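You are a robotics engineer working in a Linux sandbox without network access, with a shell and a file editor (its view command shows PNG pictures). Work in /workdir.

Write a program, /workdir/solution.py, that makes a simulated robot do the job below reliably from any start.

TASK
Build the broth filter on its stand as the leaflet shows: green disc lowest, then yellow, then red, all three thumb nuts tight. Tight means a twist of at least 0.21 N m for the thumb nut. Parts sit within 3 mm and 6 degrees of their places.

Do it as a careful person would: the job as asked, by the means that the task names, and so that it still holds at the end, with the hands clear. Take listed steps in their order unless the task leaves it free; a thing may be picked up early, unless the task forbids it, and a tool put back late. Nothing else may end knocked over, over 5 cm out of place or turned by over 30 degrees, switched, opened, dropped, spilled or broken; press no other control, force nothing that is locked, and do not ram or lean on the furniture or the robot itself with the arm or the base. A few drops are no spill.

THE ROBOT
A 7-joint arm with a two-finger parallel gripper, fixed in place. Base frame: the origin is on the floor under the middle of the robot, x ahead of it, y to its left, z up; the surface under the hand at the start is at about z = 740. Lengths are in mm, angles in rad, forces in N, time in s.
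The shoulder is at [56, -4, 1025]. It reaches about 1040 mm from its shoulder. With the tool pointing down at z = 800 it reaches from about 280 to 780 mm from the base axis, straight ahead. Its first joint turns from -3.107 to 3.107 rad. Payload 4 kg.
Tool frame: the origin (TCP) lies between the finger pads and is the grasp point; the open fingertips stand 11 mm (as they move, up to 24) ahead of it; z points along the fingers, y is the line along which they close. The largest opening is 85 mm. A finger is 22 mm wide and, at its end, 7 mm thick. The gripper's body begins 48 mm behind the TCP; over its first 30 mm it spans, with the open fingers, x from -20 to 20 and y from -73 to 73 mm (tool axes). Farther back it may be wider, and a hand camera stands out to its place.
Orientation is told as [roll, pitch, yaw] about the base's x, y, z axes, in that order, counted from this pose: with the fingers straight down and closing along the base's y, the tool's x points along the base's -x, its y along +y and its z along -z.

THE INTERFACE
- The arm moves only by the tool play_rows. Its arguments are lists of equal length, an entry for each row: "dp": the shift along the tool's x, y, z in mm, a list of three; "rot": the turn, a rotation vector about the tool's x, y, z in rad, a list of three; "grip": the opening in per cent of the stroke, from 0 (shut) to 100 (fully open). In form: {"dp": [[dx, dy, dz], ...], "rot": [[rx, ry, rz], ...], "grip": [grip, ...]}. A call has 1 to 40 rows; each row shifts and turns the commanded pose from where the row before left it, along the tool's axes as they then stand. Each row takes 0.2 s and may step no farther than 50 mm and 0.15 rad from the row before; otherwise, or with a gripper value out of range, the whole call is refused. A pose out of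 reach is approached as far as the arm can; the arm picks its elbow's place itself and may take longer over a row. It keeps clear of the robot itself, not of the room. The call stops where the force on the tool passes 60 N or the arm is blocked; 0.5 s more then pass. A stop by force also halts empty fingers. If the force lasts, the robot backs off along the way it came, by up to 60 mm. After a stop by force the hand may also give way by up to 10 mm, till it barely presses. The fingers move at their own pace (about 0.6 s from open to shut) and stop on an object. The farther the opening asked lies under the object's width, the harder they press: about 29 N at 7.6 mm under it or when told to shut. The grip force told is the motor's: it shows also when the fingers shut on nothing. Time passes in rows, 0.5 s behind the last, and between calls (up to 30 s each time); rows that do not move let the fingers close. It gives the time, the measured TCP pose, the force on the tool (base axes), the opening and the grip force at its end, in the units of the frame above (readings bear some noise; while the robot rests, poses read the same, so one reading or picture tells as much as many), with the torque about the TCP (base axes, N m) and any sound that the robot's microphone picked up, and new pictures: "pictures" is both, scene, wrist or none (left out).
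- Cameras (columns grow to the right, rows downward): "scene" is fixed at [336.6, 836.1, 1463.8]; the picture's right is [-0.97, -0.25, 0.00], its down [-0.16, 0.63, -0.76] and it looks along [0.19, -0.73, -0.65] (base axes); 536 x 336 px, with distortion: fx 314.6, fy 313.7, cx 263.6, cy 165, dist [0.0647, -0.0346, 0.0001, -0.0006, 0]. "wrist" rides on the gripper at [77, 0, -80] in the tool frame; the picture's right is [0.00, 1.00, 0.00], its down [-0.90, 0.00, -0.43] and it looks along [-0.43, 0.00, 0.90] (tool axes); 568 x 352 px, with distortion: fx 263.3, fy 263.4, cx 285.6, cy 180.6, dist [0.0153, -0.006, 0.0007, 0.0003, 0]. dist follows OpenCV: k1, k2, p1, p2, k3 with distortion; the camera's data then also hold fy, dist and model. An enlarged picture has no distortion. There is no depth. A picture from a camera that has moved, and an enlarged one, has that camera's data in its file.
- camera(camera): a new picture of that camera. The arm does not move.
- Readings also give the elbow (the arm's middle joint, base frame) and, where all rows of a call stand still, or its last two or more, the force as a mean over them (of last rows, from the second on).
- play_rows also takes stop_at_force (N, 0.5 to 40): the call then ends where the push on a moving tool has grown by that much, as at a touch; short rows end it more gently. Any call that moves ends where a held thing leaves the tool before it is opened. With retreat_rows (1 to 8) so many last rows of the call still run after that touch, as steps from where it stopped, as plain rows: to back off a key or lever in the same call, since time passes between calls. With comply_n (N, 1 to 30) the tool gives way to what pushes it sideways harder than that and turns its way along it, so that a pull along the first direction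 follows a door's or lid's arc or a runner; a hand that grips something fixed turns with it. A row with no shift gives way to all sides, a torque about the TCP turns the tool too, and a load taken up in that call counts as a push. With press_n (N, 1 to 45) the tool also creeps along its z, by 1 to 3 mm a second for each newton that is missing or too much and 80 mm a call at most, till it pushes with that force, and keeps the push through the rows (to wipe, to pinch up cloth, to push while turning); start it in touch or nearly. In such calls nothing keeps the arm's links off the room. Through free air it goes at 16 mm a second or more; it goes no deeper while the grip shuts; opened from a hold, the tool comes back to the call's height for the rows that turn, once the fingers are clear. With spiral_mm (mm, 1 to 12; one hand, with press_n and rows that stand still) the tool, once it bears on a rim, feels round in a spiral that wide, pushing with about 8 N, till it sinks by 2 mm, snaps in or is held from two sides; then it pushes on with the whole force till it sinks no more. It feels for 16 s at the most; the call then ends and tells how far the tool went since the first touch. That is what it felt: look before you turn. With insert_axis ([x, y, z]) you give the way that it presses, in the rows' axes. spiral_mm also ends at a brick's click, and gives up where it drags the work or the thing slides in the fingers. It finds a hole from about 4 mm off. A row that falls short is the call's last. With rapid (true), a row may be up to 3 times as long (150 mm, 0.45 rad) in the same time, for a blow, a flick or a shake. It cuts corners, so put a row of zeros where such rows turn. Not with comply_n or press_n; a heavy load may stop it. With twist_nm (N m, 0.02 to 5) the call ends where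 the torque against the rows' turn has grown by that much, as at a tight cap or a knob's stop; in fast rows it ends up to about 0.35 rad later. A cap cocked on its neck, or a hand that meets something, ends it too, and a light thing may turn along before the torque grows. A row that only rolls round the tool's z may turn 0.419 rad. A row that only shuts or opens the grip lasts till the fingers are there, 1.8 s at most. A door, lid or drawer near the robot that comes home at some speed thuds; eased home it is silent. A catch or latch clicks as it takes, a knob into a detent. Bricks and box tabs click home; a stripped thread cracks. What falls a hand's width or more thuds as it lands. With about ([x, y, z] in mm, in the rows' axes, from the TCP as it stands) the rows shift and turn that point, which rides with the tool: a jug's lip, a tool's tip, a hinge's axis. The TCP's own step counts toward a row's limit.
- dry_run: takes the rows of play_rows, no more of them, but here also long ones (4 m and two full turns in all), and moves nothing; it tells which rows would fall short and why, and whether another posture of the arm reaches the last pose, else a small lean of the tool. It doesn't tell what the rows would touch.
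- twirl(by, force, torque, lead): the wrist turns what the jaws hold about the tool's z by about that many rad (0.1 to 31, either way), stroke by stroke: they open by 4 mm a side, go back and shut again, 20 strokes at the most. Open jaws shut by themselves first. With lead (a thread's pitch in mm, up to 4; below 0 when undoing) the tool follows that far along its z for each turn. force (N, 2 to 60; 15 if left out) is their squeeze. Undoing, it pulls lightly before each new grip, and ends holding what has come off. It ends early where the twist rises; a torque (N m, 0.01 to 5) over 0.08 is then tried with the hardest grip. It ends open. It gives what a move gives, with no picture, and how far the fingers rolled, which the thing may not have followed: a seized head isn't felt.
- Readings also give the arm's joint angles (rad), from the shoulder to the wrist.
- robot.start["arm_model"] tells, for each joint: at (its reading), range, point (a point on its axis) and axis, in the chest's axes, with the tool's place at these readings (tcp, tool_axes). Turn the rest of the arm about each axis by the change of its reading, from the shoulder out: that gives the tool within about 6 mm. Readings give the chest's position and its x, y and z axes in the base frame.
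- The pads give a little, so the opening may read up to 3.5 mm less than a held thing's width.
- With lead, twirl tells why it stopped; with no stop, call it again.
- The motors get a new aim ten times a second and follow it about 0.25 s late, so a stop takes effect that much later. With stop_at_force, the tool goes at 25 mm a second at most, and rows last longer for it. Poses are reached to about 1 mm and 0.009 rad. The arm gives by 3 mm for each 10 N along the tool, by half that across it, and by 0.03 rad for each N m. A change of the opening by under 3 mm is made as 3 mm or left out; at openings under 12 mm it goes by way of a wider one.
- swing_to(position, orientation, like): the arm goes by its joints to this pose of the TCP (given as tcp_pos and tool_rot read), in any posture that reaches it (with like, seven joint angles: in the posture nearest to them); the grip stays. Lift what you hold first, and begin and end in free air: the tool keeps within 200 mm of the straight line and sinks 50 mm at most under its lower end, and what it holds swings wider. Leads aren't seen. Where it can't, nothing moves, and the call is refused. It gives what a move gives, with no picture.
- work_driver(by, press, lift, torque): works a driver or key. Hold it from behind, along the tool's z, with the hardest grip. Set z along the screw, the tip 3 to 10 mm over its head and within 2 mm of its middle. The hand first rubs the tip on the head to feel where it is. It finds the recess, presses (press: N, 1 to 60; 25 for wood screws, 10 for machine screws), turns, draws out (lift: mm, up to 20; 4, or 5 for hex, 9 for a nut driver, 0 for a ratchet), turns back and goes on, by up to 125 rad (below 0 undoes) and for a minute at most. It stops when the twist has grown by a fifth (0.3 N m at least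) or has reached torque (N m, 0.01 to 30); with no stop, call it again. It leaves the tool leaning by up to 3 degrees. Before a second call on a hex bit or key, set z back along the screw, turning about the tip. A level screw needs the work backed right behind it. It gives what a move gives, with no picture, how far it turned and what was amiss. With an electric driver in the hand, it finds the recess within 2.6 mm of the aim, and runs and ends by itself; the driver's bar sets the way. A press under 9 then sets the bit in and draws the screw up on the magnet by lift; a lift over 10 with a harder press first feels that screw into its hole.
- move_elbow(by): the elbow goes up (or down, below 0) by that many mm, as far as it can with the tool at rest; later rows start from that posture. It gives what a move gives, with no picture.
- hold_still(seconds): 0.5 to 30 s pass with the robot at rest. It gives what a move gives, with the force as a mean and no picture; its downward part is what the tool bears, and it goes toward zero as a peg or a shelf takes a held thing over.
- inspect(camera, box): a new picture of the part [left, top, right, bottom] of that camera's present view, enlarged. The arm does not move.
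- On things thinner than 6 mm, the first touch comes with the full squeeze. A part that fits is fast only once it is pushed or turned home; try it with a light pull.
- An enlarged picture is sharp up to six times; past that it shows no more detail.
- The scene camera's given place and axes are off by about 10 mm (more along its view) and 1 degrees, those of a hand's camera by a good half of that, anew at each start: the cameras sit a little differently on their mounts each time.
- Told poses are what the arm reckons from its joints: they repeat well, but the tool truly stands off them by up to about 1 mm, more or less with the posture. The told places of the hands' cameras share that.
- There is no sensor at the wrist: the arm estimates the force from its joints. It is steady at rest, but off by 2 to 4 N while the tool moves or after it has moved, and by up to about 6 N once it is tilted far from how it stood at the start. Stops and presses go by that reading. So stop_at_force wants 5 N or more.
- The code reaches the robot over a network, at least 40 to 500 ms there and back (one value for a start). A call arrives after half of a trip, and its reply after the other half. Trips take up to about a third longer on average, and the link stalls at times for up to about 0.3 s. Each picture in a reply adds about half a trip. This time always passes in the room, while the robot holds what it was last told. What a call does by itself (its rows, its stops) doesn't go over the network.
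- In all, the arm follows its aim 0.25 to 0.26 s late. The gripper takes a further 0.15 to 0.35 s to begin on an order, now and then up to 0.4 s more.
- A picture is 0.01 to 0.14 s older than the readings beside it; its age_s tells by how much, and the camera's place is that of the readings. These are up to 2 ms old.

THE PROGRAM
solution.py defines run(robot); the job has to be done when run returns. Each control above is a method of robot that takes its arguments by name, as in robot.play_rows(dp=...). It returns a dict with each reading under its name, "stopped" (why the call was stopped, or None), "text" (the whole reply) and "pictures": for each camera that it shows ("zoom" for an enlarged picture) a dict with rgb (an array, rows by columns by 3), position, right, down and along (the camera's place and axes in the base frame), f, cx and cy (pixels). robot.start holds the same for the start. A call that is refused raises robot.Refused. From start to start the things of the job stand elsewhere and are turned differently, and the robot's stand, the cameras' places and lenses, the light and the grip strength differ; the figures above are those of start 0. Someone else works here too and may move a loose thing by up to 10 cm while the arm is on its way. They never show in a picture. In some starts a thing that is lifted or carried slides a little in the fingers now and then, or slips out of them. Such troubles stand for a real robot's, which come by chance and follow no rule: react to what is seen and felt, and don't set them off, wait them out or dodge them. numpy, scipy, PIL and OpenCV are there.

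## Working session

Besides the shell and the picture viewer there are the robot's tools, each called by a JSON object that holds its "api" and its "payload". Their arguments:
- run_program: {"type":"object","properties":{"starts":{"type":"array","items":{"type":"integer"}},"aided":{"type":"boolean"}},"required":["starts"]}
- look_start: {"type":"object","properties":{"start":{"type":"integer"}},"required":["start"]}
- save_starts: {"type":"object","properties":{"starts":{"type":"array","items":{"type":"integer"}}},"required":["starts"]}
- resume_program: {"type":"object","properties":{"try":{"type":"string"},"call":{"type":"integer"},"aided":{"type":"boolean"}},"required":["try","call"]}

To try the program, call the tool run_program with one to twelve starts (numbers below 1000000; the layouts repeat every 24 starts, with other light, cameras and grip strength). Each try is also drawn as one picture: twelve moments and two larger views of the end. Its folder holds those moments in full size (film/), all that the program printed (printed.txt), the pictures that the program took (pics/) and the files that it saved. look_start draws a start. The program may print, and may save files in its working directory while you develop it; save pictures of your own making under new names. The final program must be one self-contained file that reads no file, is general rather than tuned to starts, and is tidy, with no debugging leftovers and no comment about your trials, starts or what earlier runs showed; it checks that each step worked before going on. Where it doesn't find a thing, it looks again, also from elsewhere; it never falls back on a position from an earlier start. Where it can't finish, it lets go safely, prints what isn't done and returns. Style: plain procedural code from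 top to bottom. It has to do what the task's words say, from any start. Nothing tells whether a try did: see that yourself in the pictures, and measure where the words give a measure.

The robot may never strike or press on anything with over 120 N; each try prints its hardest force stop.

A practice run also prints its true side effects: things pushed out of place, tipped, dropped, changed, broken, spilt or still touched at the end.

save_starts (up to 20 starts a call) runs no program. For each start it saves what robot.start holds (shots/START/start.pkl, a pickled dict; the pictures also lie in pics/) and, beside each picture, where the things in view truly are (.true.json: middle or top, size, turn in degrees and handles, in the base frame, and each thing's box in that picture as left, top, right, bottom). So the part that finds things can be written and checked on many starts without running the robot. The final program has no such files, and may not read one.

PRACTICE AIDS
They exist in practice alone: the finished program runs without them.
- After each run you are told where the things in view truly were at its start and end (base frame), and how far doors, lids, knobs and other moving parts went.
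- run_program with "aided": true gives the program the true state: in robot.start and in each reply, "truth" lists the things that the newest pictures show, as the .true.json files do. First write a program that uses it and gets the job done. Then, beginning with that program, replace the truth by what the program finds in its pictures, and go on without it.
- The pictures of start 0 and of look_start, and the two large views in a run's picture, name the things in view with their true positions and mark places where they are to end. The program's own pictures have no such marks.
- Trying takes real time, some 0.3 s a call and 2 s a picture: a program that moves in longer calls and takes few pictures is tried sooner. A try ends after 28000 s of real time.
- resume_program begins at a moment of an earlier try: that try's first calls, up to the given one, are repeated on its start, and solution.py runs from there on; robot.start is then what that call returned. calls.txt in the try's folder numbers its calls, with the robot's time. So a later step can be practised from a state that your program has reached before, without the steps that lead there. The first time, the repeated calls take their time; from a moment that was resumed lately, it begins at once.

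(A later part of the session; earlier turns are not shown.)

```bash
cd /workdir && cat src/e_find.py
```

```text
# ---------------------------------------------------------------- finding things

# Colours as log ratios of red to green and of green to blue, with the table's grey at zero.
HUES = {"red": (0.75, 0.03), "green": (-0.44, 0.37), "yellow": (0.16, 0.68), "blue": (-0.57, -0.41),
        "wood": (0.24, 0.37), "grey": (0.0, 0.02)}
COLOURS = {"green": "green", "yellow": "yellow", "red": "red", "hopper": "blue"}


def layers_of(view):
    """A picture's lightness and its likeness to each colour, and where the fingers leave it free."""
    rows, columns = view.rgb.shape[:2]
    pixels = np.stack(np.meshgrid(np.arange(1.5, columns, 4), np.arange(1.5, rows, 4)), -1)
    rays = np.dstack([(pixels - view.centre) / view.focal, np.ones(pixels.shape[:2])])
    free = cv2.resize(in_sight(view, apply(eye_of(view), 400 * rays)).astype(np.float32), (columns, rows))
    tone = np.log(cv2.GaussianBlur(view.rgb.astype(np.float32), (0, 0), 0.6) + 6)
    tone -= np.median(tone[free > 0.5][::7], axis=0)
    hue = cv2.GaussianBlur(tone[..., :2] - tone[..., 1:], (0, 0), 0.7)
    layers = {name: np.exp(-((hue - np.float32(at)) ** 2).sum(-1) / (2 * 0.17 ** 2)) for name, at in HUES.items()}
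    layers["light"] = np.clip(tone.mean(-1), -2.2, 0.7)
    layers["plate"] = layers["grey"] * np.clip(2 - np.abs(layers["light"] + 0.68) / 0.2, 0, 1)
    return layers, free


def chart_of(views, middle, reach, step):
    """A square map round a place, onto which the views are laid at any height."""
    ticks = np.arange(-reach, reach + step, step)
    return Record(views=views, layers=[layers_of(view) for view in views], step=step, laid={},
                  places=np.stack(np.meshgrid(middle[0] + ticks, middle[1] + ticks), -1))


def laid(chart, layer, height):
    """The sum of the views' layers on the level plane at a height, and how many views see each place."""
    if (layer, height) not in chart.laid:
        (x, y), total = chart.places[0, 0], 0
        plane = np.array([[chart.step, 0, x], [0, chart.step, y], [0, 0, TABLE + height], [0, 0, 1]])
        for view, (layers, free) in zip(chart.views, chart.layers):
            lens = np.array([[view.focal[0], 0, view.centre[0]], [0, view.focal[1], view.centre[1]], [0, 0, 1]])
            total = total + cv2.warpPerspective(
                np.dstack([layers[layer] * free, free]), lens @ inverse(eye_of(view))[:3] @ plane,
                chart.places.shape[:2], flags=cv2.INTER_LINEAR | cv2.WARP_INVERSE_MAP)
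        chart.laid[layer, height] = total
    return chart.laid[layer, height]


def offsets_of(chart, reach):
    """The offsets from a stencil's middle, as complex numbers."""
    ticks = np.arange(-np.ceil(reach / chart.step) - 1, np.ceil(reach / chart.step) + 2) * chart.step
    return ticks[None, :] + 1j * ticks[:, None]


def mean_under(chart, layer, height, stencil):
    """For each place, a layer's mean under a stencil; not a number where too little of it is seen."""
    sums = laid(chart, layer, height)
    stencil = (stencil / stencil.sum()).astype(np.float32)
    total = cv2.filter2D(sums, -1, stencil, borderType=cv2.BORDER_CONSTANT)
    covered = cv2.filter2D(np.minimum(sums[..., 1], 1), -1, stencil, borderType=cv2.BORDER_CONSTANT)
    return np.where(covered > 0.7, total[..., 0] / np.maximum(total[..., 1], 0.1), np.nan)


def band(chart, layer, height, inner, outer):
    """A layer's mean between two radii round each place."""
    at = offsets_of(chart, outer)
    stencil = np.clip(np.minimum(np.abs(at) - inner + (inner == 0) * 9, outer - np.abs(at)) / chart.step + 0.5, 0, 1)
    return mean_under(chart, layer, height, stencil)


def edge_field(chart, height):
    """The edges on a level plane as complex numbers: the angle is twice that of the way across them."""
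    sums = laid(chart, "light", height)
    light = sums[..., 0] / np.maximum(sums[..., 1], 0.1)
    slope = (cv2.Sobel(light, -1, 1, 0) + 1j * cv2.Sobel(light, -1, 0, 1)) / 8
    return slope ** 2 / (np.abs(slope) ** 2 + 0.03 ** 2)


def rim(chart, height, radius):
    """How much of a circle round each place shows as an edge."""
    edge, at = edge_field(chart, height), offsets_of(chart, radius + 4)
    stencil = np.exp(-0.5 * ((np.abs(at) - radius) / chart.step) ** 2)
    stencil = stencil * np.exp(2j * np.angle(at)) / stencil.sum()
    return cv2.filter2D(edge.real, -1, stencil.real) + cv2.filter2D(edge.imag, -1, stencil.imag)


def bar(chart, height):
    """How much each place looks like the middle of a lying sleeve, whose sides end where it does, and its heading."""
    edge = edge_field(chart, height) * cv2.erode(np.minimum(laid(chart, "light", height)[..., 1], 1), np.ones((3, 3)))
    headings, scores = np.radians(np.arange(0, 180, 6)), []
    for heading in headings:
        at = offsets_of(chart, 24) * np.exp(-1j * heading)
        lengthwise = -(edge * np.exp(-2j * heading)).real.astype(np.float32)

        def means(length, width, places):
            stencil = ((np.abs(at.real) < length / 2) & (np.abs(at.imag) < width / 2)).astype(np.float32)
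            mean = cv2.filter2D(lengthwise, -1, stencil / stencil.sum())
            steps = np.round(np.array(places) * np.exp(1j * heading) / chart.step)
            return np.array([np.roll(mean, (-int(step.imag), -int(step.real)), (0, 1)) for step in steps])

        flanks = means(26, 6, [along + 1j * side for along in (-27, 0, 27) for side in (-8, 8)])
        beyond, ends = means(20, 22, [-58, 58]), means(7, 12, [-43, 43])
        scores.append((flanks.min(0) + flanks.mean(0)) / 2 - np.maximum(beyond.max(0), 0) - 0.4 * ends.mean(0))
    return np.max(scores, axis=0), headings[np.argmax(scores, axis=0)]


def three_ears(chart, ear):
    """From a map of single ears: the weakest of three round each place, and the heading of one."""
    ear = cv2.dilate(np.nan_to_num(ear, nan=0).astype(np.float32), np.ones((3, 3), np.uint8))
    best, headings = np.full_like(ear, -1), np.zeros_like(ear)
    for heading in np.radians(np.arange(0, 120, 2)):
        steps = np.round(apply(turn(Z * heading), RODS) / chart.step).astype(int)
        score = np.min([np.roll(ear, (-y, -x), (0, 1)) for x, y, _ in steps], axis=0)
        headings[score > best], best = heading, np.maximum(score, best)
    return best, headings


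def oblong(chart, layer, height, length, width):
    """How well a rectangle of a layer stands out round each place, and the heading of its length."""
    at, scores = offsets_of(chart, np.hypot(length, width) / 2 + 30), []
    headings = np.radians(np.arange(0, 180, 6))
    for heading in headings:
        local = at * np.exp(-1j * heading)
        outside = np.maximum(np.abs(local.real) - length / 2, np.abs(local.imag) - width / 2)
        inner = np.minimum(mean_under(chart, layer, height, outside < 0),
                           mean_under(chart, layer, height, (outside < 0) & (outside > -16)))
        scores.append(inner - mean_under(chart, layer, height, (outside > 0) & (outside < 20)))
    scores = np.nan_to_num(scores, nan=-1)
    return scores.max(0), headings[scores.argmax(0)]


def likeness(chart, kind, floor):
    """For each place, how much it looks like a part standing at height floor (1 is clearly), and its heading."""
    def mean(layer, height, inner, outer):
        return band(chart, layer, floor + height, inner, outer)

    heading = np.zeros(chart.places.shape[:2])
    if kind in ("green", "yellow", "red"):
        signs = [(mean(kind, 24, 31, 37) - mean(kind, 13, 0, 20)) / 0.35, mean("grey", 13, 0, 16) / 0.4]
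    elif kind == "ring":
        wall = mean("light", 12, 33, 41)
        signs = [(mean("light", 2, 0, 20) - wall) / 0.45, (mean("light", 9, 52, 60) - wall) / 0.45,
                 mean("grey", 12, 33, 41) / 0.5]
    elif kind == "hopper":
        ear, heading = three_ears(chart, mean("blue", 22, 6, 11))
        signs = [mean("blue", 50, 33, 43) / 0.5, ear / 0.35]
    elif kind == "funnel":
        top = mean("light", 11, 6.5, 10.5)
        ear, heading = three_ears(chart, top - np.maximum(mean("light", 10, 0, 3.5), mean("light", 4, 16, 21)))
        signs = [ear / 0.2, (mean("light", 18, 8, 35) - mean("light", 5, 44, 60)) / 0.2]
    elif kind == "beaker":
        inside = mean("light", 82, 20, 27)
        signs = [rim(chart, floor + 82, 29.5) / 0.45, (mean("light", 82, 29, 33) - inside) / 0.12,
                 mean("grey", 82, 0, 36) / 0.6, (inside + 1.4) / 0.4]
    elif kind == "sleeve":
        top = mean("light", 85, 6, 8.5)
        signs = [(top - mean("light", 85, 0, 3)) / 0.6, (top + 0.9) / 0.4]
    elif kind == "stand":
        signs, heading = oblong(chart, "plate", floor + PLATE_TOP, 160, 180)
        signs = [signs / 0.4]
    else:
        signs, heading = oblong(chart, "wood", floor + BLOCK_TOP, *BLOCK)
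        signs = [signs / 0.4]
    signs = np.nan_to_num(signs, nan=0)
    return np.minimum(signs.min(0), 1.3) * (0.8 + 0.1 * np.clip(signs[0], 0, 4)), heading


def peaks_of(chart, score, heading, spacing, least, floor):
    """The highest places of a map, best first, as (score, pose)."""
    size, score = 2 * int(spacing / chart.step) + 1, score.astype(np.float32)
    peaks = np.nonzero((score >= cv2.dilate(score, np.ones((size, size), np.uint8))) & (score > least))
    found = [(score[at], shift([*chart.places[at], TABLE + floor]) @ turn(Z * heading[at])) for at in zip(*peaks)]
    return sorted(found, key=lambda one: -one[0])


def candidates(chart, kind, floor=0.0, least=0.5):
    """The likeliest places of a kind of part, best first, as (likeness, pose)."""
    score, heading = likeness(chart, kind, floor)
    chart.laid = {}
    return peaks_of(chart, score, heading, 18 if kind == "sleeve" else 50, least, floor)


def best_views(views, kind, pose, count):
    """Those views that show most of a part, nearest first."""
    cloud = apply(pose, SHAPES[kind].cloud)
    worth = [in_sight(view, cloud).mean() ** 3 * view.focal[0] / np.linalg.norm(eye_of(view)[:3, 3] - pose[:3, 3])
             for view in views]
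    return [views[i] for i in np.argsort(worth)[::-1][:count] if worth[i] > 0.3 * max(worth)]


def fit_standing(views, kind, pose, reach):
    """The pose of a part that stands upright within reach of a pose, and how well its edges fit."""
    spin = 0.1 if kind in ("funnel", "hopper", "stand", "block") else 0
    if kind != "stand" or reach < 8:
        pose = best_shift(views[0], kind, pose, reach)
    for blur in (2.5, 1.0) if spin else ():
        trials = np.array([pose @ shift([x * blur, y * blur, 0]) @ turn(Z * a * blur / 70)
                           for x in range(-4, 5) for y in range(-4, 5) for a in range(-4, 5)])
        pose = trials[sum(edge_scores(view, kind, pose, trials, 0.7 * blur) for view in views).argmax()]
    return fit(views, kind, pose, [3, 3, 0, 0, 0, spin])


def is_taken(pose, radius, others):
    """Whether a round part at a pose would lie within one of some other things."""
    for other in others:
        local = apply(inverse(other.pose), pose[:3, 3])
        if other.kind == "peg":
            inside = False
        elif other.kind == "block":
            inside = np.all(np.abs(local[:2]) < np.array(BLOCK) / 2 + radius * 0.3) and local[2] < BLOCK_TOP / 2
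        else:
            part = SHAPES[other.kind]
            inside = (np.linalg.norm(part.cloud[:, :2] - local[:2], axis=1).min() < 0.75 * radius
                      or any(np.linalg.norm((local - b.at)[:2]) < b.outline[:, 0].max() for b in part.bodies))
        if inside:
            return True
    return False


def spot(chart, kind, known, count, floor=0.0):
    """Up to count upright things of a kind that a chart shows besides the known ones, on the table or the block."""
    block, found = [thing for thing in known if thing.kind == "block"], []
    for score, pose in candidates(chart, kind, floor):
        if (not 250 < np.linalg.norm(pose[:2, 3]) < 980 or is_taken(pose, 9 if kind == "sleeve" else 30, known)
                or (floor and not is_taken(shift(-Z * floor) @ pose, 0, block))):
            continue
        for guess in [pose @ turn(Z * half) @ shift(-X * 15) for half in (0, np.pi)] if kind == "stand" else [pose]:
            views = best_views(chart.views, kind, guess, 3)
            guess, quality = fit_standing(views, kind, guess, 2 * chart.step + 2)
            if kind == "stand":
                trials = np.array([shift([x, y, 0]) @ guess for x in range(-6, 7, 2) for y in range(-6, 7, 2)])
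                quality = np.mean([edge_scores(view, "rods", guess, trials, 1).max() for view in views]) + quality / 4
            found.append(loose(kind, guess, worth=score * quality))
        if len(found) >= count + 4:
            break
    return best_of([thing for thing in found if thing.worth > 0.33], 14)[:count]


def best_of(things, spacing):
    """Some finds, best first, without those that a better one stands in the way of."""
    chosen = []
    for thing in sorted(things, key=lambda thing: -thing.worth):
        if not is_taken(thing.pose, spacing, chosen):
            chosen.append(thing)
    return chosen


# ---------------------------------------------------------------- finding things that lie anyhow

TILTS = {"sleeve": (0, 90), "beaker": (0, 90, 180), "hopper": (0, 25, 100, 180), "funnel": (0, 25, 155, 180),
         "nut": (0, 30, 60, 90, 120, 150, 180)}


def size_of(kind):
    return np.hypot(SHAPES[kind].radius, SHAPES[kind].height / 2)


def flipped(kind, pose):
    """The pose of a part that lies in the same place the other way up."""
    return pose @ shift(Z * SHAPES[kind].height) @ turn(X * np.pi)


def levelled(kind, pose):
    """A pose turned about the part's middle till its axis is upright or level, whichever is nearer."""
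    middle, excess = middle_of(kind, pose), tilt_of(pose) - np.round(tilt_of(pose) / (np.pi / 2)) * np.pi / 2
    return shift(middle) @ turn(unit(np.cross(pose[:3, 2], Z)) * excess) @ shift(-middle) @ pose


def point_under(view, pixel, height):
    eye = eye_of(view)
    ray = eye[:3, :3] @ np.r_[(pixel - view.centre) / view.focal, 1]
    return eye[:3, 3] + ray * (height - eye[2, 3]) / min(ray[2], -0.05)


def floors_at(point, within=24):
    """The heights of the level tops that a thing may rest on, with its middle within so many mm of a point."""
    if point[2] > TABLE + 70:
        return [point[2]]
    floors = [TABLE]
    for thing in things_of("block") + things_of("stand"):
        local = apply(inverse(thing.pose), point)[:2]
        if thing.kind == "block":
            top, outside = BLOCK_TOP, (np.abs(local) - np.array(BLOCK) / 2).max()
        else:
            top, outside = PLATE_TOP, (np.abs(local - PLATE_CORNERS.mean(0)[:2]) - [80, 90]).max()
        floors = floors * int(outside > -within) + [TABLE + top] * int(outside < within / 2)
    return floors


def rests_on(floor, kind, pose):
    """Whether a part at a pose has its middle over the level top at a height, and not within a higher one."""
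    return floor > TABLE + 70 or floor in floors_at(middle_of(kind, pose) * [1, 1, 0], 7)


def unexplained(view, but=None):
    """Where a photo shows neither a finger nor a known thing, but for one kind of them."""
    free = layers_of(view)[1]
    for thing in now.things:
        for body in SHAPES[thing.kind].bodies if thing.kind != but else ():
            rims = np.vstack([body.at + circle(radius + 2, height, 16) for radius, height in body.outline])
            pixels = np.clip(project(view, apply(thing.pose, rims)), -4000, 4000).astype(np.int32)
            cv2.fillConvexPoly(free, cv2.convexHull(pixels), 0)
    return free


def strayed_by(point):
    """How far a point lies outside the area that the things span; endless where the arm cannot take a thing."""
    if not 240 < np.linalg.norm(point[:2]) < 1000:
        return np.inf
    return max(0.0, beyond(now.area, point))


def lying_sleeves(view):
    """Rough poses of sleeves that a photo may show lying, likeliest first."""
    chart = chart_of([view], point_under(view, view.centre, TABLE), 420, 2.0)
    chart.layers = [(chart.layers[0][0], unexplained(view))]
    found = peaks_of(chart, *bar(chart, 12), 30, 0.5, 12)
    return [pose @ turn(Y * np.pi / 2) @ shift(-Z * SHAPES["sleeve"].height / 2) for _, pose in found
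            if strayed_by(pose[:3, 3]) < 250]


def strangers(view, kind):
    """Places where a photo shows something of a part's size that no known thing accounts for, with a score."""
    du, dv = slopes_of(view, 1)
    strength = (du ** 2 + dv ** 2).sum(-1)
    weight = cv2.erode(unexplained(view), np.ones((3, 3))) / (strength + max(0.04, 40 * np.median(strength)))
    middle = point_under(view, view.centre, TABLE)
    sigma = 0.5 * size_of(kind) * view.focal[0] / np.linalg.norm(middle - eye_of(view)[:3, 3])
    uu, uv, vv = (cv2.GaussianBlur((a * b).sum(-1) * weight, (0, 0), sigma) for a, b in ((du, du), (du, dv), (dv, dv)))
    corner = (uu + vv) / 2 - np.hypot((uu - vv) / 2, uv)
    peaks = (corner >= cv2.dilate(corner, np.ones((2 * int(1.5 * sigma) + 1,) * 2))) & (corner > 0.02)
    alone = corner - 0.9 * cv2.GaussianBlur(corner, (0, 0), 4 * sigma)
    found = []
    for at in zip(*np.nonzero(peaks)):
        point = point_under(view, np.array(at[::-1], float), TABLE + 0.4 * size_of(kind))
        if strayed_by(point) < 250:
            found.append((alone[at] * (1 - strayed_by(point) / 500), point))
    return sorted(found, key=lambda one: -one[0])


def colour_at(view, points):
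    """The name of the colour that a picture shows at some points, or None, and how much lighter than the table it is."""
    points = points[in_sight(view, points)]
    if len(points) < 12:
        return None, 0.0
    tone = np.median(sample(np.log(view.rgb.astype(np.float32) + 6), project(view, points)), axis=0) - now.table_tone
    return min(HUES, key=lambda name: np.linalg.norm(tone[:2] - tone[1:] - HUES[name])), tone.mean()


def has_its_colour(view, kind, pose):
    """Whether a picture shows a part's colour where it would lie."""
    radius, low, high = {"washer": (8, 2, 6), "nut": (10, 7, 14), "ring": (39, 4, 14), "hopper": (35, 10, 40),
                         "funnel": (33, 5, 20), "beaker": (25, 20, 70), "sleeve": (6, 10, 75)}.get(kind, (34, 6, 20))
    colour, light = colour_at(view, apply(pose, np.vstack([circle(radius, height, 24) for height in (low, high)])))
    if kind in COLOURS:
        return colour == COLOURS[kind]
    low, high = {"washer": (-0.25, 9), "funnel": (-0.25, 9), "nut": (-9, 0.15), "ring": (-9, -0.3)}.get(kind, (-9, 9))
    return colour in ("grey", "wood") and low < light < high


def tinted(view, kind):
    """A view that also knows where it shows a part's colour (1), where another (-1), and where it cannot tell (0)."""
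    if kind != "hopper" or view.tint is not None:
        return view
    tone = np.log(cv2.GaussianBlur(view.rgb.astype(np.float32), (0, 0), 1.0) + 6) - now.table_tone
    hue = np.array(HUES[COLOURS[kind]])
    shown = np.clip(5 * (tone[..., :2] - tone[..., 1:]) @ hue / (hue @ hue) - 1.5, -1, 1).astype(np.float32)
    tint = cv2.dilate(np.where(shown > 0, shown, shown * unexplained(view, kind)), np.ones((3, 3)))
    return Record(**{**vars(view), "tint": np.pad(tint[1:-1, 1:-1], 1)})


def match(view, kind, point, reach):
    """The attitude and place at which a part fits a picture best round a point, and how certain that is."""
    size, guesses, view = size_of(kind), [], tinted(view, kind)
    ticks = np.linspace(-reach, reach, 11)
    shifts = np.array([shift([x, y, 0]) for x in ticks for y in ticks])
    for floor in floors_at(point):
        place = point_under(view, project(view, point), floor + 0.4 * size) if point[2] > floor else point
        for tilt in np.radians(TILTS.get(kind, (0, 30, 60, 90))):
            count = max(1, round((24 if kind in EARED else 16 if size > 30 else 12) * np.sin(tilt)))
            spins = [0] if kind not in EARED else range(0, 120, 12) if count == 1 else (0, 60) if count < 20 else [60]
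            for heading, spin in product(np.arange(count) * 2 * np.pi / count, np.radians(spins)):
                pose = turn(Z * heading) @ turn(Y * tilt) @ turn(Z * spin)
                pose = rested(kind, shift(place - middle_of(kind, pose)) @ pose, floor)
                scores = likelihoods([view], kind, pose, shifts @ pose, max(0.13 * reach, 0.09 * size))
                guesses.append((scores.max(), count == 1, shifts[scores.argmax()] @ pose, floor))
    guesses.sort(key=lambda guess: -guess[0])
    best = (-1, None, 0)
    for _, level, pose, floor in guesses[:5] + [guess for guess in guesses[5:] if guess[1]][:3]:
        lean = 0 if level else 0.08 if kind in EARED else 0.16
        spreads = [min(0.17 * size, 9)] * 2 + [0, lean, lean, 0.16 * (kind in EARED or not level)]
        pose, score = home_in([view], kind, pose, np.eye(4), spreads, floor)
        sure = certainty(view, kind, pose)
        score = (score + sure) / 2 + 0.06 * level + 0.06 * (pose[2, 2] > 0) - 0.25 * (not rests_on(floor, kind, pose))
        best = max(best, (score, pose, sure), key=lambda one: one[0])
    return flipped(kind, best[1]) if kind in SYMMETRIC and best[1][2, 2] < 0 else best[1], best[2]
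```

```bash
cd /workdir && cat src/f_look.py src/z_run.py
```

```text
# ---------------------------------------------------------------- looking round

FAN_STEP = np.radians(20)
BIG = ("red", "green", "yellow", "hopper", "funnel", "block", "stand", "ring", "beaker")


def azimuth_of(point):
    return np.arctan2(point[1] - now.shoulder[1], point[0] - now.shoulder[0])


def widen_area(things):
    """Adds things to the area that is known to be table, and to the one that is free of walls."""
    now.spread = np.vstack([now.spread] + [apply(t.pose, SHAPES[t.kind].cloud)[::3, :2] for t in things])
    base = circle(220, 0, 12)[:, :2] + now.shoulder[:2]
    now.table, now.area = ConvexHull(now.spread).equations, ConvexHull(np.vstack([now.spread, base])).equations


def overview_pose(azimuth):
    out = apply(turn(Z * azimuth), X * 430)
    return shift(now.shoulder * [1, 1, 0] + out + Z * (TABLE + 400)) @ hand_axes(azimuth, 0.54)


def outlooks(target, distances, count, lowest=0.0):
    """Safe tool poses from which the camera sees a point, from ways as different as may be."""
    points, options = obstacles(), []
    for distance in distances:
        for swivel in np.radians([0, 45, -45, 85, -85, 120, -120]):
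            for pitch in (0.44, 0.7, 0.15):
                axes = hand_axes(azimuth_of(target) + swivel, pitch)
                pose = shift(target - apply(axes @ CAMERA, [0, -0.1 * distance, distance])) @ axes
                q = posture(pose)
                if (q is not None and pose[2, 3] > lowest and overhang(pose, now.gap) < 30
                        and clearance(pose, now.gap, points, q, load_points()) > 35):
                    options.append(pose)
    chosen = options[:1]
    while chosen and len(chosen) < min(count, len(options)):
        chosen.append(max(options, key=lambda p: min(np.linalg.norm(turn_between(p, c)) for c in chosen)))
    return sorted(chosen, key=lambda p: posture(p)[6])


def landmarks(view):
    """Rough places of the things in a photo that are the easiest to see."""
    middle, found = point_under(view, view.centre, TABLE), []
    fine, coarse = chart_of([view], middle, 600, 3.0), chart_of([view], middle, 600, 6.0)
    for kind in ("red", "green", "yellow", "hopper", "funnel", "ring", "block"):
        chart, least = coarse if kind == "block" else fine, 1.18 if kind in ("ring", "block") else 0.5
        for score, pose in candidates(chart, kind, 0, least)[:6]:
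            pose = home_in([view], kind, pose, np.eye(4), [3, 3, 0, 0, 0, 0.03])[0]
            if 250 < np.linalg.norm(pose[:2, 3]) < 980 and certainty(view, kind, pose) > 0.33:
                found.append(loose(kind, pose, worth=score))
    return found


def sweep():
    """Photos from above, over as wide a fan as the things that they show, and wider while some are missing."""
    views, seen, visited, wanted = [], [], [], [round(azimuth_of(now.pose[:3, 3]) / FAN_STEP)]
    while wanted:
        visited.append(min(wanted, key=lambda k: abs(k * FAN_STEP - azimuth_of(now.pose[:3, 3]))))
        for _ in visits([overview_pose(visited[-1] * FAN_STEP)]):
            views.append(photo())
            seen += landmarks(views[-1])
        marks = []
        for kind in sorted({mark.kind for mark in seen}):
            marks += [mark for mark in best_of(seen, 45) if mark.kind == kind][:NEEDED.get(kind, 1)]
        steps = [azimuth_of(mark.pose[:3, 3]) / FAN_STEP for mark in marks] or [1]
        right = min(steps) - 0.4 - all(mark.kind != "block" for mark in marks)
        wanted = [k for k in range(-5, 6) if right < k < max(steps) + 0.4 + (len(marks) < 8) and k not in visited]
    return views, marks


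def align_camera(views, marks):
    """Corrects the camera's place on the hand so that all views agree on where some things are."""
    sightings, tops = [], [Z * (SHAPES[mark.kind].height - 9) for mark in marks]
    for (i, mark), view in product(enumerate(marks), views):
        if in_sight(view, apply(mark.pose, SHAPES[mark.kind].cloud)).mean() > 0.9:
            pose, quality = fit_standing([view], mark.kind, mark.pose, 14 if mark.kind == "rods" else 28)
            if quality > 0.35:
                sightings.append((i, view, project(view, apply(pose, tops[i]))))

    def errors(unknowns):
        now.mount = shift(unknowns[:3]) @ turn(unknowns[3:6] / 500)
        places = [apply(m.pose, top) + [*moved, 0] for m, top, moved in zip(marks, tops, unknowns[6:].reshape(-1, 2))]
        return np.concatenate([(project(view, places[i]) - pixel) * now.lens.focal / view.focal
                               for i, view, pixel in sightings] + [unknowns[:6] / [12, 12, 24, 12, 12, 12], unknowns / 99])

    errors(least_squares(errors, np.zeros(6 + 2 * len(marks)), loss="soft_l1", f_scale=0.4).x)
    now.doubt = 1.5


def take_stock(views, kinds, middle, reach, floor=0.0):
    """Adds the things of some kinds that are still missing and that the views show round a place."""
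    for kind in kinds:
        if missing(kind):
            chart = chart_of(views, middle, reach, 5.0 if kind in ("stand", "block") else 2.0)
            now.things += spot(chart, kind, now.things, missing(kind), floor)


def set_stand(pose):
    """Notes where the stand is, with all that sits on it."""
    now.stand.pose = pose
    for thing in now.things:
        if thing.seat is not None:
            thing.pose = pose @ thing.seat


def stand_views():
    return [look_at("stand", now.stand.pose, 8) for _ in visits(outlooks(apply(now.stand.pose, Z * 215), (270, 240, 320), 4))]


def study_stand(views):
    """Measures the stand in views from several sides, and with it the camera's place once more."""
    if not views:
        raise Trouble("the stand cannot be looked at")
    pose, _ = fit_standing(views, "stand", now.stand.pose, 20)
    for _ in range(3):
        pose, quality = fit(views, "stand", pose, [2, 2, 0, 0.001, 0.001, 0.02], None, [1, 1, 1] + [0.003] * 3)
    if quality < 0.25:
        raise Trouble("the stand could not be measured")
    set_stand(pose)


def look_at(kind, pose, margin):
    return close_up(apply(pose, SHAPES[kind].cloud), margin)


def missing(kind):
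    return NEEDED.get(kind, 1) - len(things_of(kind))


def proposals(view, kind):
    """Where a photo may show a missing part, likeliest first."""
    small = size_of(kind) < 30
    places = [point for score, point in strangers(view, kind) if score > (0.08 if small else 0.015)][:14 if small else 6]
    if kind in BIG:
        chart = chart_of([view], point_under(view, view.centre, TABLE), 400, 2.0)
        if kind in COLOURS:
            share = np.nan_to_num(band(chart, COLOURS[kind], 35, 0, 36))
            places = [pose[:3, 3] for _, pose in peaks_of(chart, share, 0 * share, 50, 0.12, 35)
                      if strayed_by(pose[:3, 3]) < 250][:3] + places
        places = [middle_of(kind, thing.pose) for thing in spot(chart, kind, now.things, 2)] + places
    return places


def sleeves_in(view):
    """The sleeves that a photo may show besides the known ones, standing or lying."""
    chart = chart_of([view], point_under(view, view.centre, TABLE), 400, 2.0)
    standing = [thing for floor in (BLOCK_TOP, 0.0) for thing in spot(chart, "sleeve", now.things, 2, floor)]
    finds = best_of(standing, 14) + [loose("sleeve", pose) for pose in lying_sleeves(view)[:3]]
    return [thing for thing in finds if not is_known("sleeve", thing.pose, now.things + now.mirages)]


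def parts_in(view, kinds, places):
    """The missing parts of some kinds that a photo shows, lying anyhow, each checked in an enlarged picture."""
    now.table_tone, finds = np.median(np.log(view.rgb[::4, ::4].reshape(-1, 3) + 6.0), axis=0), []
    for point in list(places) + proposals(view, kinds[0]):
        wanted = [kind for kind in kinds if missing(kind) > sum(thing.kind == kind for thing in finds)]
        if wanted and not any(np.linalg.norm(middle_of(t.kind, t.pose) - point) < 1.5 * size_of(t.kind) for t in finds):
            reach = 6 + 0.6 * size_of(wanted[0])
            zoom = close_up(point[None], reach + size_of(wanted[0]) + 6)
            matches = [(kind, *match(zoom, kind, point, reach)) for kind in wanted]
            matches = [m for m in matches if m[2] > 0.43 and has_its_colour(view, m[0], m[1])
                       and not is_known(m[0], m[1], now.things + now.mirages + finds)]
            if matches:
                finds.append(loose(*max(matches, key=lambda m: m[2])[:2]))
    return finds


def confirm(thing):
    """Looks at a find from a second side. Tells whether it shows there as well."""
    if thing.kind == "sleeve" and tilt_of(thing.pose) > 1:
        return any(is_known("sleeve", pose, [thing], 22) and abs(pose[:3, 2] @ thing.pose[:3, 2]) > 0.95
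                   for pose in lying_sleeves(photo()))
    kind, view = thing.kind, tinted(look_at(thing.kind, thing.pose, 14), thing.kind)
    tilting = 0 if abs(thing.pose[2, 2]) > 0.9999 else 0.06
    pose = best_shift(view, kind, thing.pose, 8)
    pose = home_in([view], kind, pose, np.eye(4), [1, 1, 0, tilting, tilting, 0.02 + tilting])[0]
    thing.pose = between(thing.pose, pose, [0.5])[0]
    return certainty(view, kind, pose) > (0.33 if kind == "sleeve" else 0.43)


def search(kinds, places):
    """Adds the missing things of some kinds that are seen from here and then again from other sides."""
    finds, seen = sleeves_in(photo()) if kinds == ("sleeve",) else parts_in(photo(), kinds, places), []
    if not finds:
        return
    middle = np.mean([thing.pose[:3, 3] for thing in finds], axis=0)
    others = sorted(outlooks(middle, (400, 460, 340), 4, TABLE + 200), key=lambda other: 20 * np.linalg.norm(
        turn_between(now.pose, other)) - min(apart(other @ CAMERA, now.pose @ CAMERA), 220))
    for _ in visits(others[:2]):
        shown = [confirm(thing) for thing in finds]
        seen, finds = seen + list(compress(finds, shown)), list(compress(finds, np.logical_not(shown)))
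        if all(sum(other.kind == t.kind for other in seen) >= missing(t.kind) for t in finds):
            break
    for thing in seen:
        if missing(thing.kind) and not is_known(thing.kind, thing.pose, now.things):
            now.things.append(thing)
            if tilt_of(thing.pose) < 0.01 or study(thing):
                widen_area([thing])
            else:
                dismiss(thing)


def study(thing):
    """Measures a thing that lies anyhow in close views from several sides. Tells whether it is there."""
    kind, middle = thing.kind, middle_of(thing.kind, thing.pose)
    views = [tinted(close_up(middle[None], size_of(kind) + 20), kind) for _ in visits(outlooks(middle, (230, 280, 340), 3))]
    if not views:
        return True
    guesses = [thing.pose] + [match(view, kind, middle, 12)[0] for view in views]
    for spreads in ([4, 4, 4, 0.1, 0.1, 0.1], [1.5, 1.5, 1.5, 0.05, 0.05, 0.05]):
        fits = sorted((home_in(views, kind, guess, np.eye(4), spreads) for guess in guesses), key=lambda one: -one[1])
        guesses = [pose for pose, _ in fits[:2]] + [flipped(kind, fits[0][0])] * (kind not in SYMMETRIC)
    pose, score = fit(views, kind, guesses[0], [1, 1, 1, 0.03, 0.03, 0.03])[0], fits[0][1]
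    level = [home_in(views, kind, levelled(kind, guess), np.eye(4), [3, 3, 0, 0, 0, 0.08], floor)
             for guess in guesses + [thing.pose] for floor in floors_at(middle_of(kind, pose), 7)]
    pose, _ = max([(pose, score - 0.04)] + level, key=lambda one: one[1])
    thing.pose = flipped(kind, pose) if kind in SYMMETRIC and pose[2, 2] < -0.01 else pose
    return np.mean([certainty(view, kind, pose) for view in views]) > (0.38 if size_of(kind) < 30 else 0.255)


def is_known(kind, pose, things, within=14):
    middle = middle_of(kind, pose)
    return any(np.linalg.norm(middle - middle_of(t.kind, t.pose)) < within for t in things if t.kind in NEEDED)


def hunt(kinds, sides):
    """Looks for missing parts round where one was last seen, and then from so many sides at all other places."""
    kind = kinds[0]
    near = now.last_seen.get(kind, (things_of("block") + [now.stand])[0].pose[:3, 3])
    grid = np.stack(np.meshgrid(np.arange(-700, 900, 200.0), np.arange(-800, 900, 200.0), [TABLE]), -1).reshape(-1, 3)
    grid = grid[cKDTree(now.spread).query(grid[:, :2])[0] < 120]
    targets = [near] + sorted(grid, key=lambda point: np.linalg.norm(point - near)) * (sides > 0)
    tops = [middle_of(t.kind, t.pose)[2] + SHAPES[t.kind].height / 2 for t in now.things
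            if t.seat is not None and apart(t.pose, now.stand.pose) < 20]
    places = [now.stand.pose[:3, 3] * [1, 1, 0] + Z * (max(tops) - 3)] if tops and kind in BIG else []
    before = len(now.things)
    for number, target in enumerate(targets):
        on_stand = places if number == 0 and apart(shift(near), now.stand.pose) < 130 else []
        for _ in visits(outlooks(target, (400, 460, 340), sides if number else 3, TABLE + 200)):
            search(kinds, on_stand)
            if not any(missing(kind) for kind in kinds):
                break
        if len(now.things) > before:
            return True
    return False


def find_stand():
    """Measures the stand anew, and looks for it round its place if it has been moved."""
    try:
        return study_stand(stand_views())
    except Trouble:
        views = [photo() for _ in visits(outlooks(now.stand.pose[:3, 3], (520, 480), 3, TABLE + 340))]
    for view in views:
        view.covers = []
    for found in spot(chart_of(views, now.stand.pose[:3, 3], 300, 5.0), "stand", [], 1):
        set_stand(found.pose)
    study_stand(stand_views())


def survey():
    """Finds the things on the table and calibrates the hand's camera on them."""
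    move(shift(Z * max(0, TABLE + 400 - now.pose[2, 3])) @ now.pose)
    now.things, now.mount, now.doubt = [], np.eye(4), 10.0
    swing(overview_pose(round(azimuth_of(now.pose[:3, 3]) / FAN_STEP) * FAN_STEP))
    views, marks = sweep()
    if len(marks) < 4:
        raise Trouble("the parts were not found")
    widen_area(marks)
    middle = np.mean([mark.pose[:3, 3] for mark in marks], axis=0)
    views += [photo() for _ in visits(outlooks(middle, (480, 440), 3, TABLE + 320))]
    align_camera(views, [mark for mark in marks if mark.kind in SYMMETRIC])
    take_stock(views, BIG, middle, 660)
    widen_area(now.things)
    if not things_of("stand"):
        raise Trouble("the stand was not found")
    now.stand = things_of("stand")[0]
    near = stand_views()
    align_camera(views + near, [t for t in now.things if t.kind in SYMMETRIC] + [loose("rods", now.stand.pose)])
    study_stand(near)
    for block in things_of("block"):
        near = [photo() for _ in visits(outlooks(block.pose[:3, 3], (400, 460), 3, TABLE + 200))]
        take_stock(near or views, ["sleeve"], block.pose[:3, 3], 130, BLOCK_TOP)
    for kinds in [(kind,) for kind in BIG + ("sleeve",) if kind in GRIPS] + [("washer", "nut")]:
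        while any(missing(kind) for kind in kinds) and hunt(kinds, 1):
            pass


# ---------------------------------------------------------------- the job

def begin(robot):
    vars(now).clear()
    now.robot, now.things, now.last_seen, now.held, now.in_hand = robot, [], {}, None, None
    now.mount, now.doubt, now.slopes, now.opening = np.eye(4), 10.0, [], STROKE
    now.mirages, now.stand_checked, now.reseatings, now.sides = [], False, 0, 1
    now.spread, now.area = np.zeros((0, 2)), np.array([[1.0, 0, -2000]])
    note(robot.start)
    learn_arm(robot.start)
    now.lens = view_of(robot.start["pictures"]["wrist"])


def steps():
    """The parts in the order of the leaflet, each with its seat in the stand's frame."""
    order = [("sleeve", rod + Z * PLATE_TOP) for rod in RODS] + [("beaker", Z * RECESS_FLOOR)]
    level = PLATE_TOP + 85
    for kind in ("funnel", "green", "yellow", "red"):
        order += [(kind, Z * level), ("ring", Z * (level + 18.3))]
        level += 29
    order.append(("hopper", Z * level))
    order += [("washer", rod + Z * (level + 21.3)) for rod in RODS] + [("nut", rod + Z * NUT_SEAT) for rod in RODS]
    return [(kind, shift(place)) for kind, place in order]


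def steps_left():
    def is_done(kind, seat):
        return any(t.seat is not None and apart(t.seat, seat) < 5 and abs(t.seat[2, 3] - seat[2, 3]) < 20
                   for t in things_of(kind))

    return [(kind, seat) for kind, seat in steps() if not is_done(kind, seat)]


def lies_high(thing):
    """Whether a thing lies loose on what is built so far."""
    return thing.seat is None and thing is not now.held and thing.pose[2, 3] > TABLE + 70


def topmost(thing):
    """The loose part that lies on a thing, or else the thing itself."""
    middle, top = middle_of(thing.kind, thing.pose), apply(thing.pose, SHAPES[thing.kind].cloud)[:, 2].max()
    for other in now.things:
        if other.kind in GRIPS and other.seat is None and middle_of(other.kind, other.pose)[2] > middle[2] + 4:
            points = apply(other.pose, SHAPES[other.kind].cloud)
            over = np.linalg.norm((points - middle)[:, :2], axis=1) < SHAPES[thing.kind].bodies[0].outline[:, 0].max()
            if over.any() and points[over, 2].max() > top:
                return other
    return thing


def take(kind, seat):
    """Gets a part of a kind into the fingers, so that it can be seated. What lies on it is put aside."""
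    for _ in range(6):
        if not any(thing.seat is None for thing in things_of(kind)) and not hunt((kind,), now.sides):
            now.mirages, now.sides = [], 3
            raise NotFound(f"no {kind} was found")
        thing = topmost(min((t for t in things_of(kind) if t.seat is None),
                            key=lambda t: (not lies_high(t), apart(t.pose, shift(now.shoulder)) + 300 * len(t.tried))))
        if pick(thing, seat if thing.kind == kind else dict(steps())[thing.kind]) and thing.kind == kind:
            return
        if now.held is not None:
            set_down()
    raise Trouble(f"the {kind} could not be taken in a way that serves")


def put(seat):
    """Seats the held thing and checks that it is there."""
    thing, seat = now.held, seat_held(seat)
    if thing.kind == "nut":
        start_nut(seat)
        run_down(thing)
        return leave_nut()
    let_go()
    thing.seat, thing.pose = seat, now.stand.pose @ seat
    if not check_seated(thing, True):
        raise Trouble(f"the {thing.kind} is not seen on its seat")


def look_round(place):
    """Checks the loose things round a place, and looks for all that have gone where they were last seen."""
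    near = [t for t in now.things if t.kind in GRIPS and t.seat is None and t is not now.held
            and apart(t.pose, place) < 150 and not lies_high(t)]
    for _ in visits(outlooks(place[:3, 3] * [1, 1, 0] + Z * TABLE, (400, 460, 340), 3, TABLE + 200) if near else ()):
        near = [thing for thing in near if not sight(thing, 6)]
        if not near:
            break
    for thing in near:
        forget(thing)
    for kind in GRIPS:
        if missing(kind):
            hunt((kind,), 0)


def recover(kind, seat, mishaps):
    """Gets clear after a mishap at a step, and takes in how things are now."""
    place = now.pose
    back_off()
    if now.held is not None and (mishaps % 2 == 0 or now.held.kind != kind):
        set_down()
    if apart(place, now.stand.pose) < 200:
        lost_there = missing(kind) and kind in now.last_seen and apart(shift(now.last_seen[kind]), now.stand.pose @ seat) < 30
        find_stand()
        now.stand_checked = True
        if lost_there and kind != "nut":
            now.things.append(loose(kind, now.stand.pose @ seat))
            now.things[-1].seat = seat
            check_seated(now.things[-1])
        elif kind in STACKED + ("hopper",) and not missing(kind) and not any(map(lies_high, now.things)):
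            check_seated(stack()[0])
    look_round(place)


def build():
    """Does the steps of the leaflet that are left, with new attempts after mishaps, and tightens the nuts."""
    mishaps, failed = Counter(), False
    while True:
        left = steps_left()
        kind, seat = (left or steps()[-1:])[0]
        try:
            if failed:
                failed = False
                recover(kind, seat, mishaps[len(left)])
            elif not left:
                return tighten()
            else:
                if now.held is not None and now.held.kind != kind:
                    set_down()
                if now.held is None:
                    take(kind, seat)
                put(seat)
                now.stand_checked = False
        except Trouble as trouble:
            print(f"{kind}: {trouble}; trying again.")
            failed = True
            mishaps[len(steps_left())] += 5 if isinstance(trouble, NotFound) else 1
            if max(mishaps.values()) > 9:
                raise


def prepare():
    """Surveys the table, and after a mishap gets clear and does so again."""
    for attempts_left in (2, 1, 0):
        try:
            return survey()
        except Trouble as trouble:
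            if not attempts_left:
                raise
            print(f"{trouble}; looking again.")
            back_off()


def withdraw():
    """Puts down what is held and takes the hand clear of everything."""
    try:
        back_off()
        if now.held is not None:
            set_down()
        travel(overview_pose(azimuth_of(now.pose[:3, 3])))
    except (Trouble, now.robot.Refused) as trouble:
        print(f"The hand could not be parked: {trouble}.")


def run(robot):
    begin(robot)
    try:
        prepare()
        build()
        print("The filter is built and all three nuts are tight.")
    except (Trouble, robot.Refused) as trouble:
        print(f"Stopped: {trouble}. Not done: {''.join(kind + ', ' for kind, _ in steps_left())}tightening the nuts.")
    withdraw()
```

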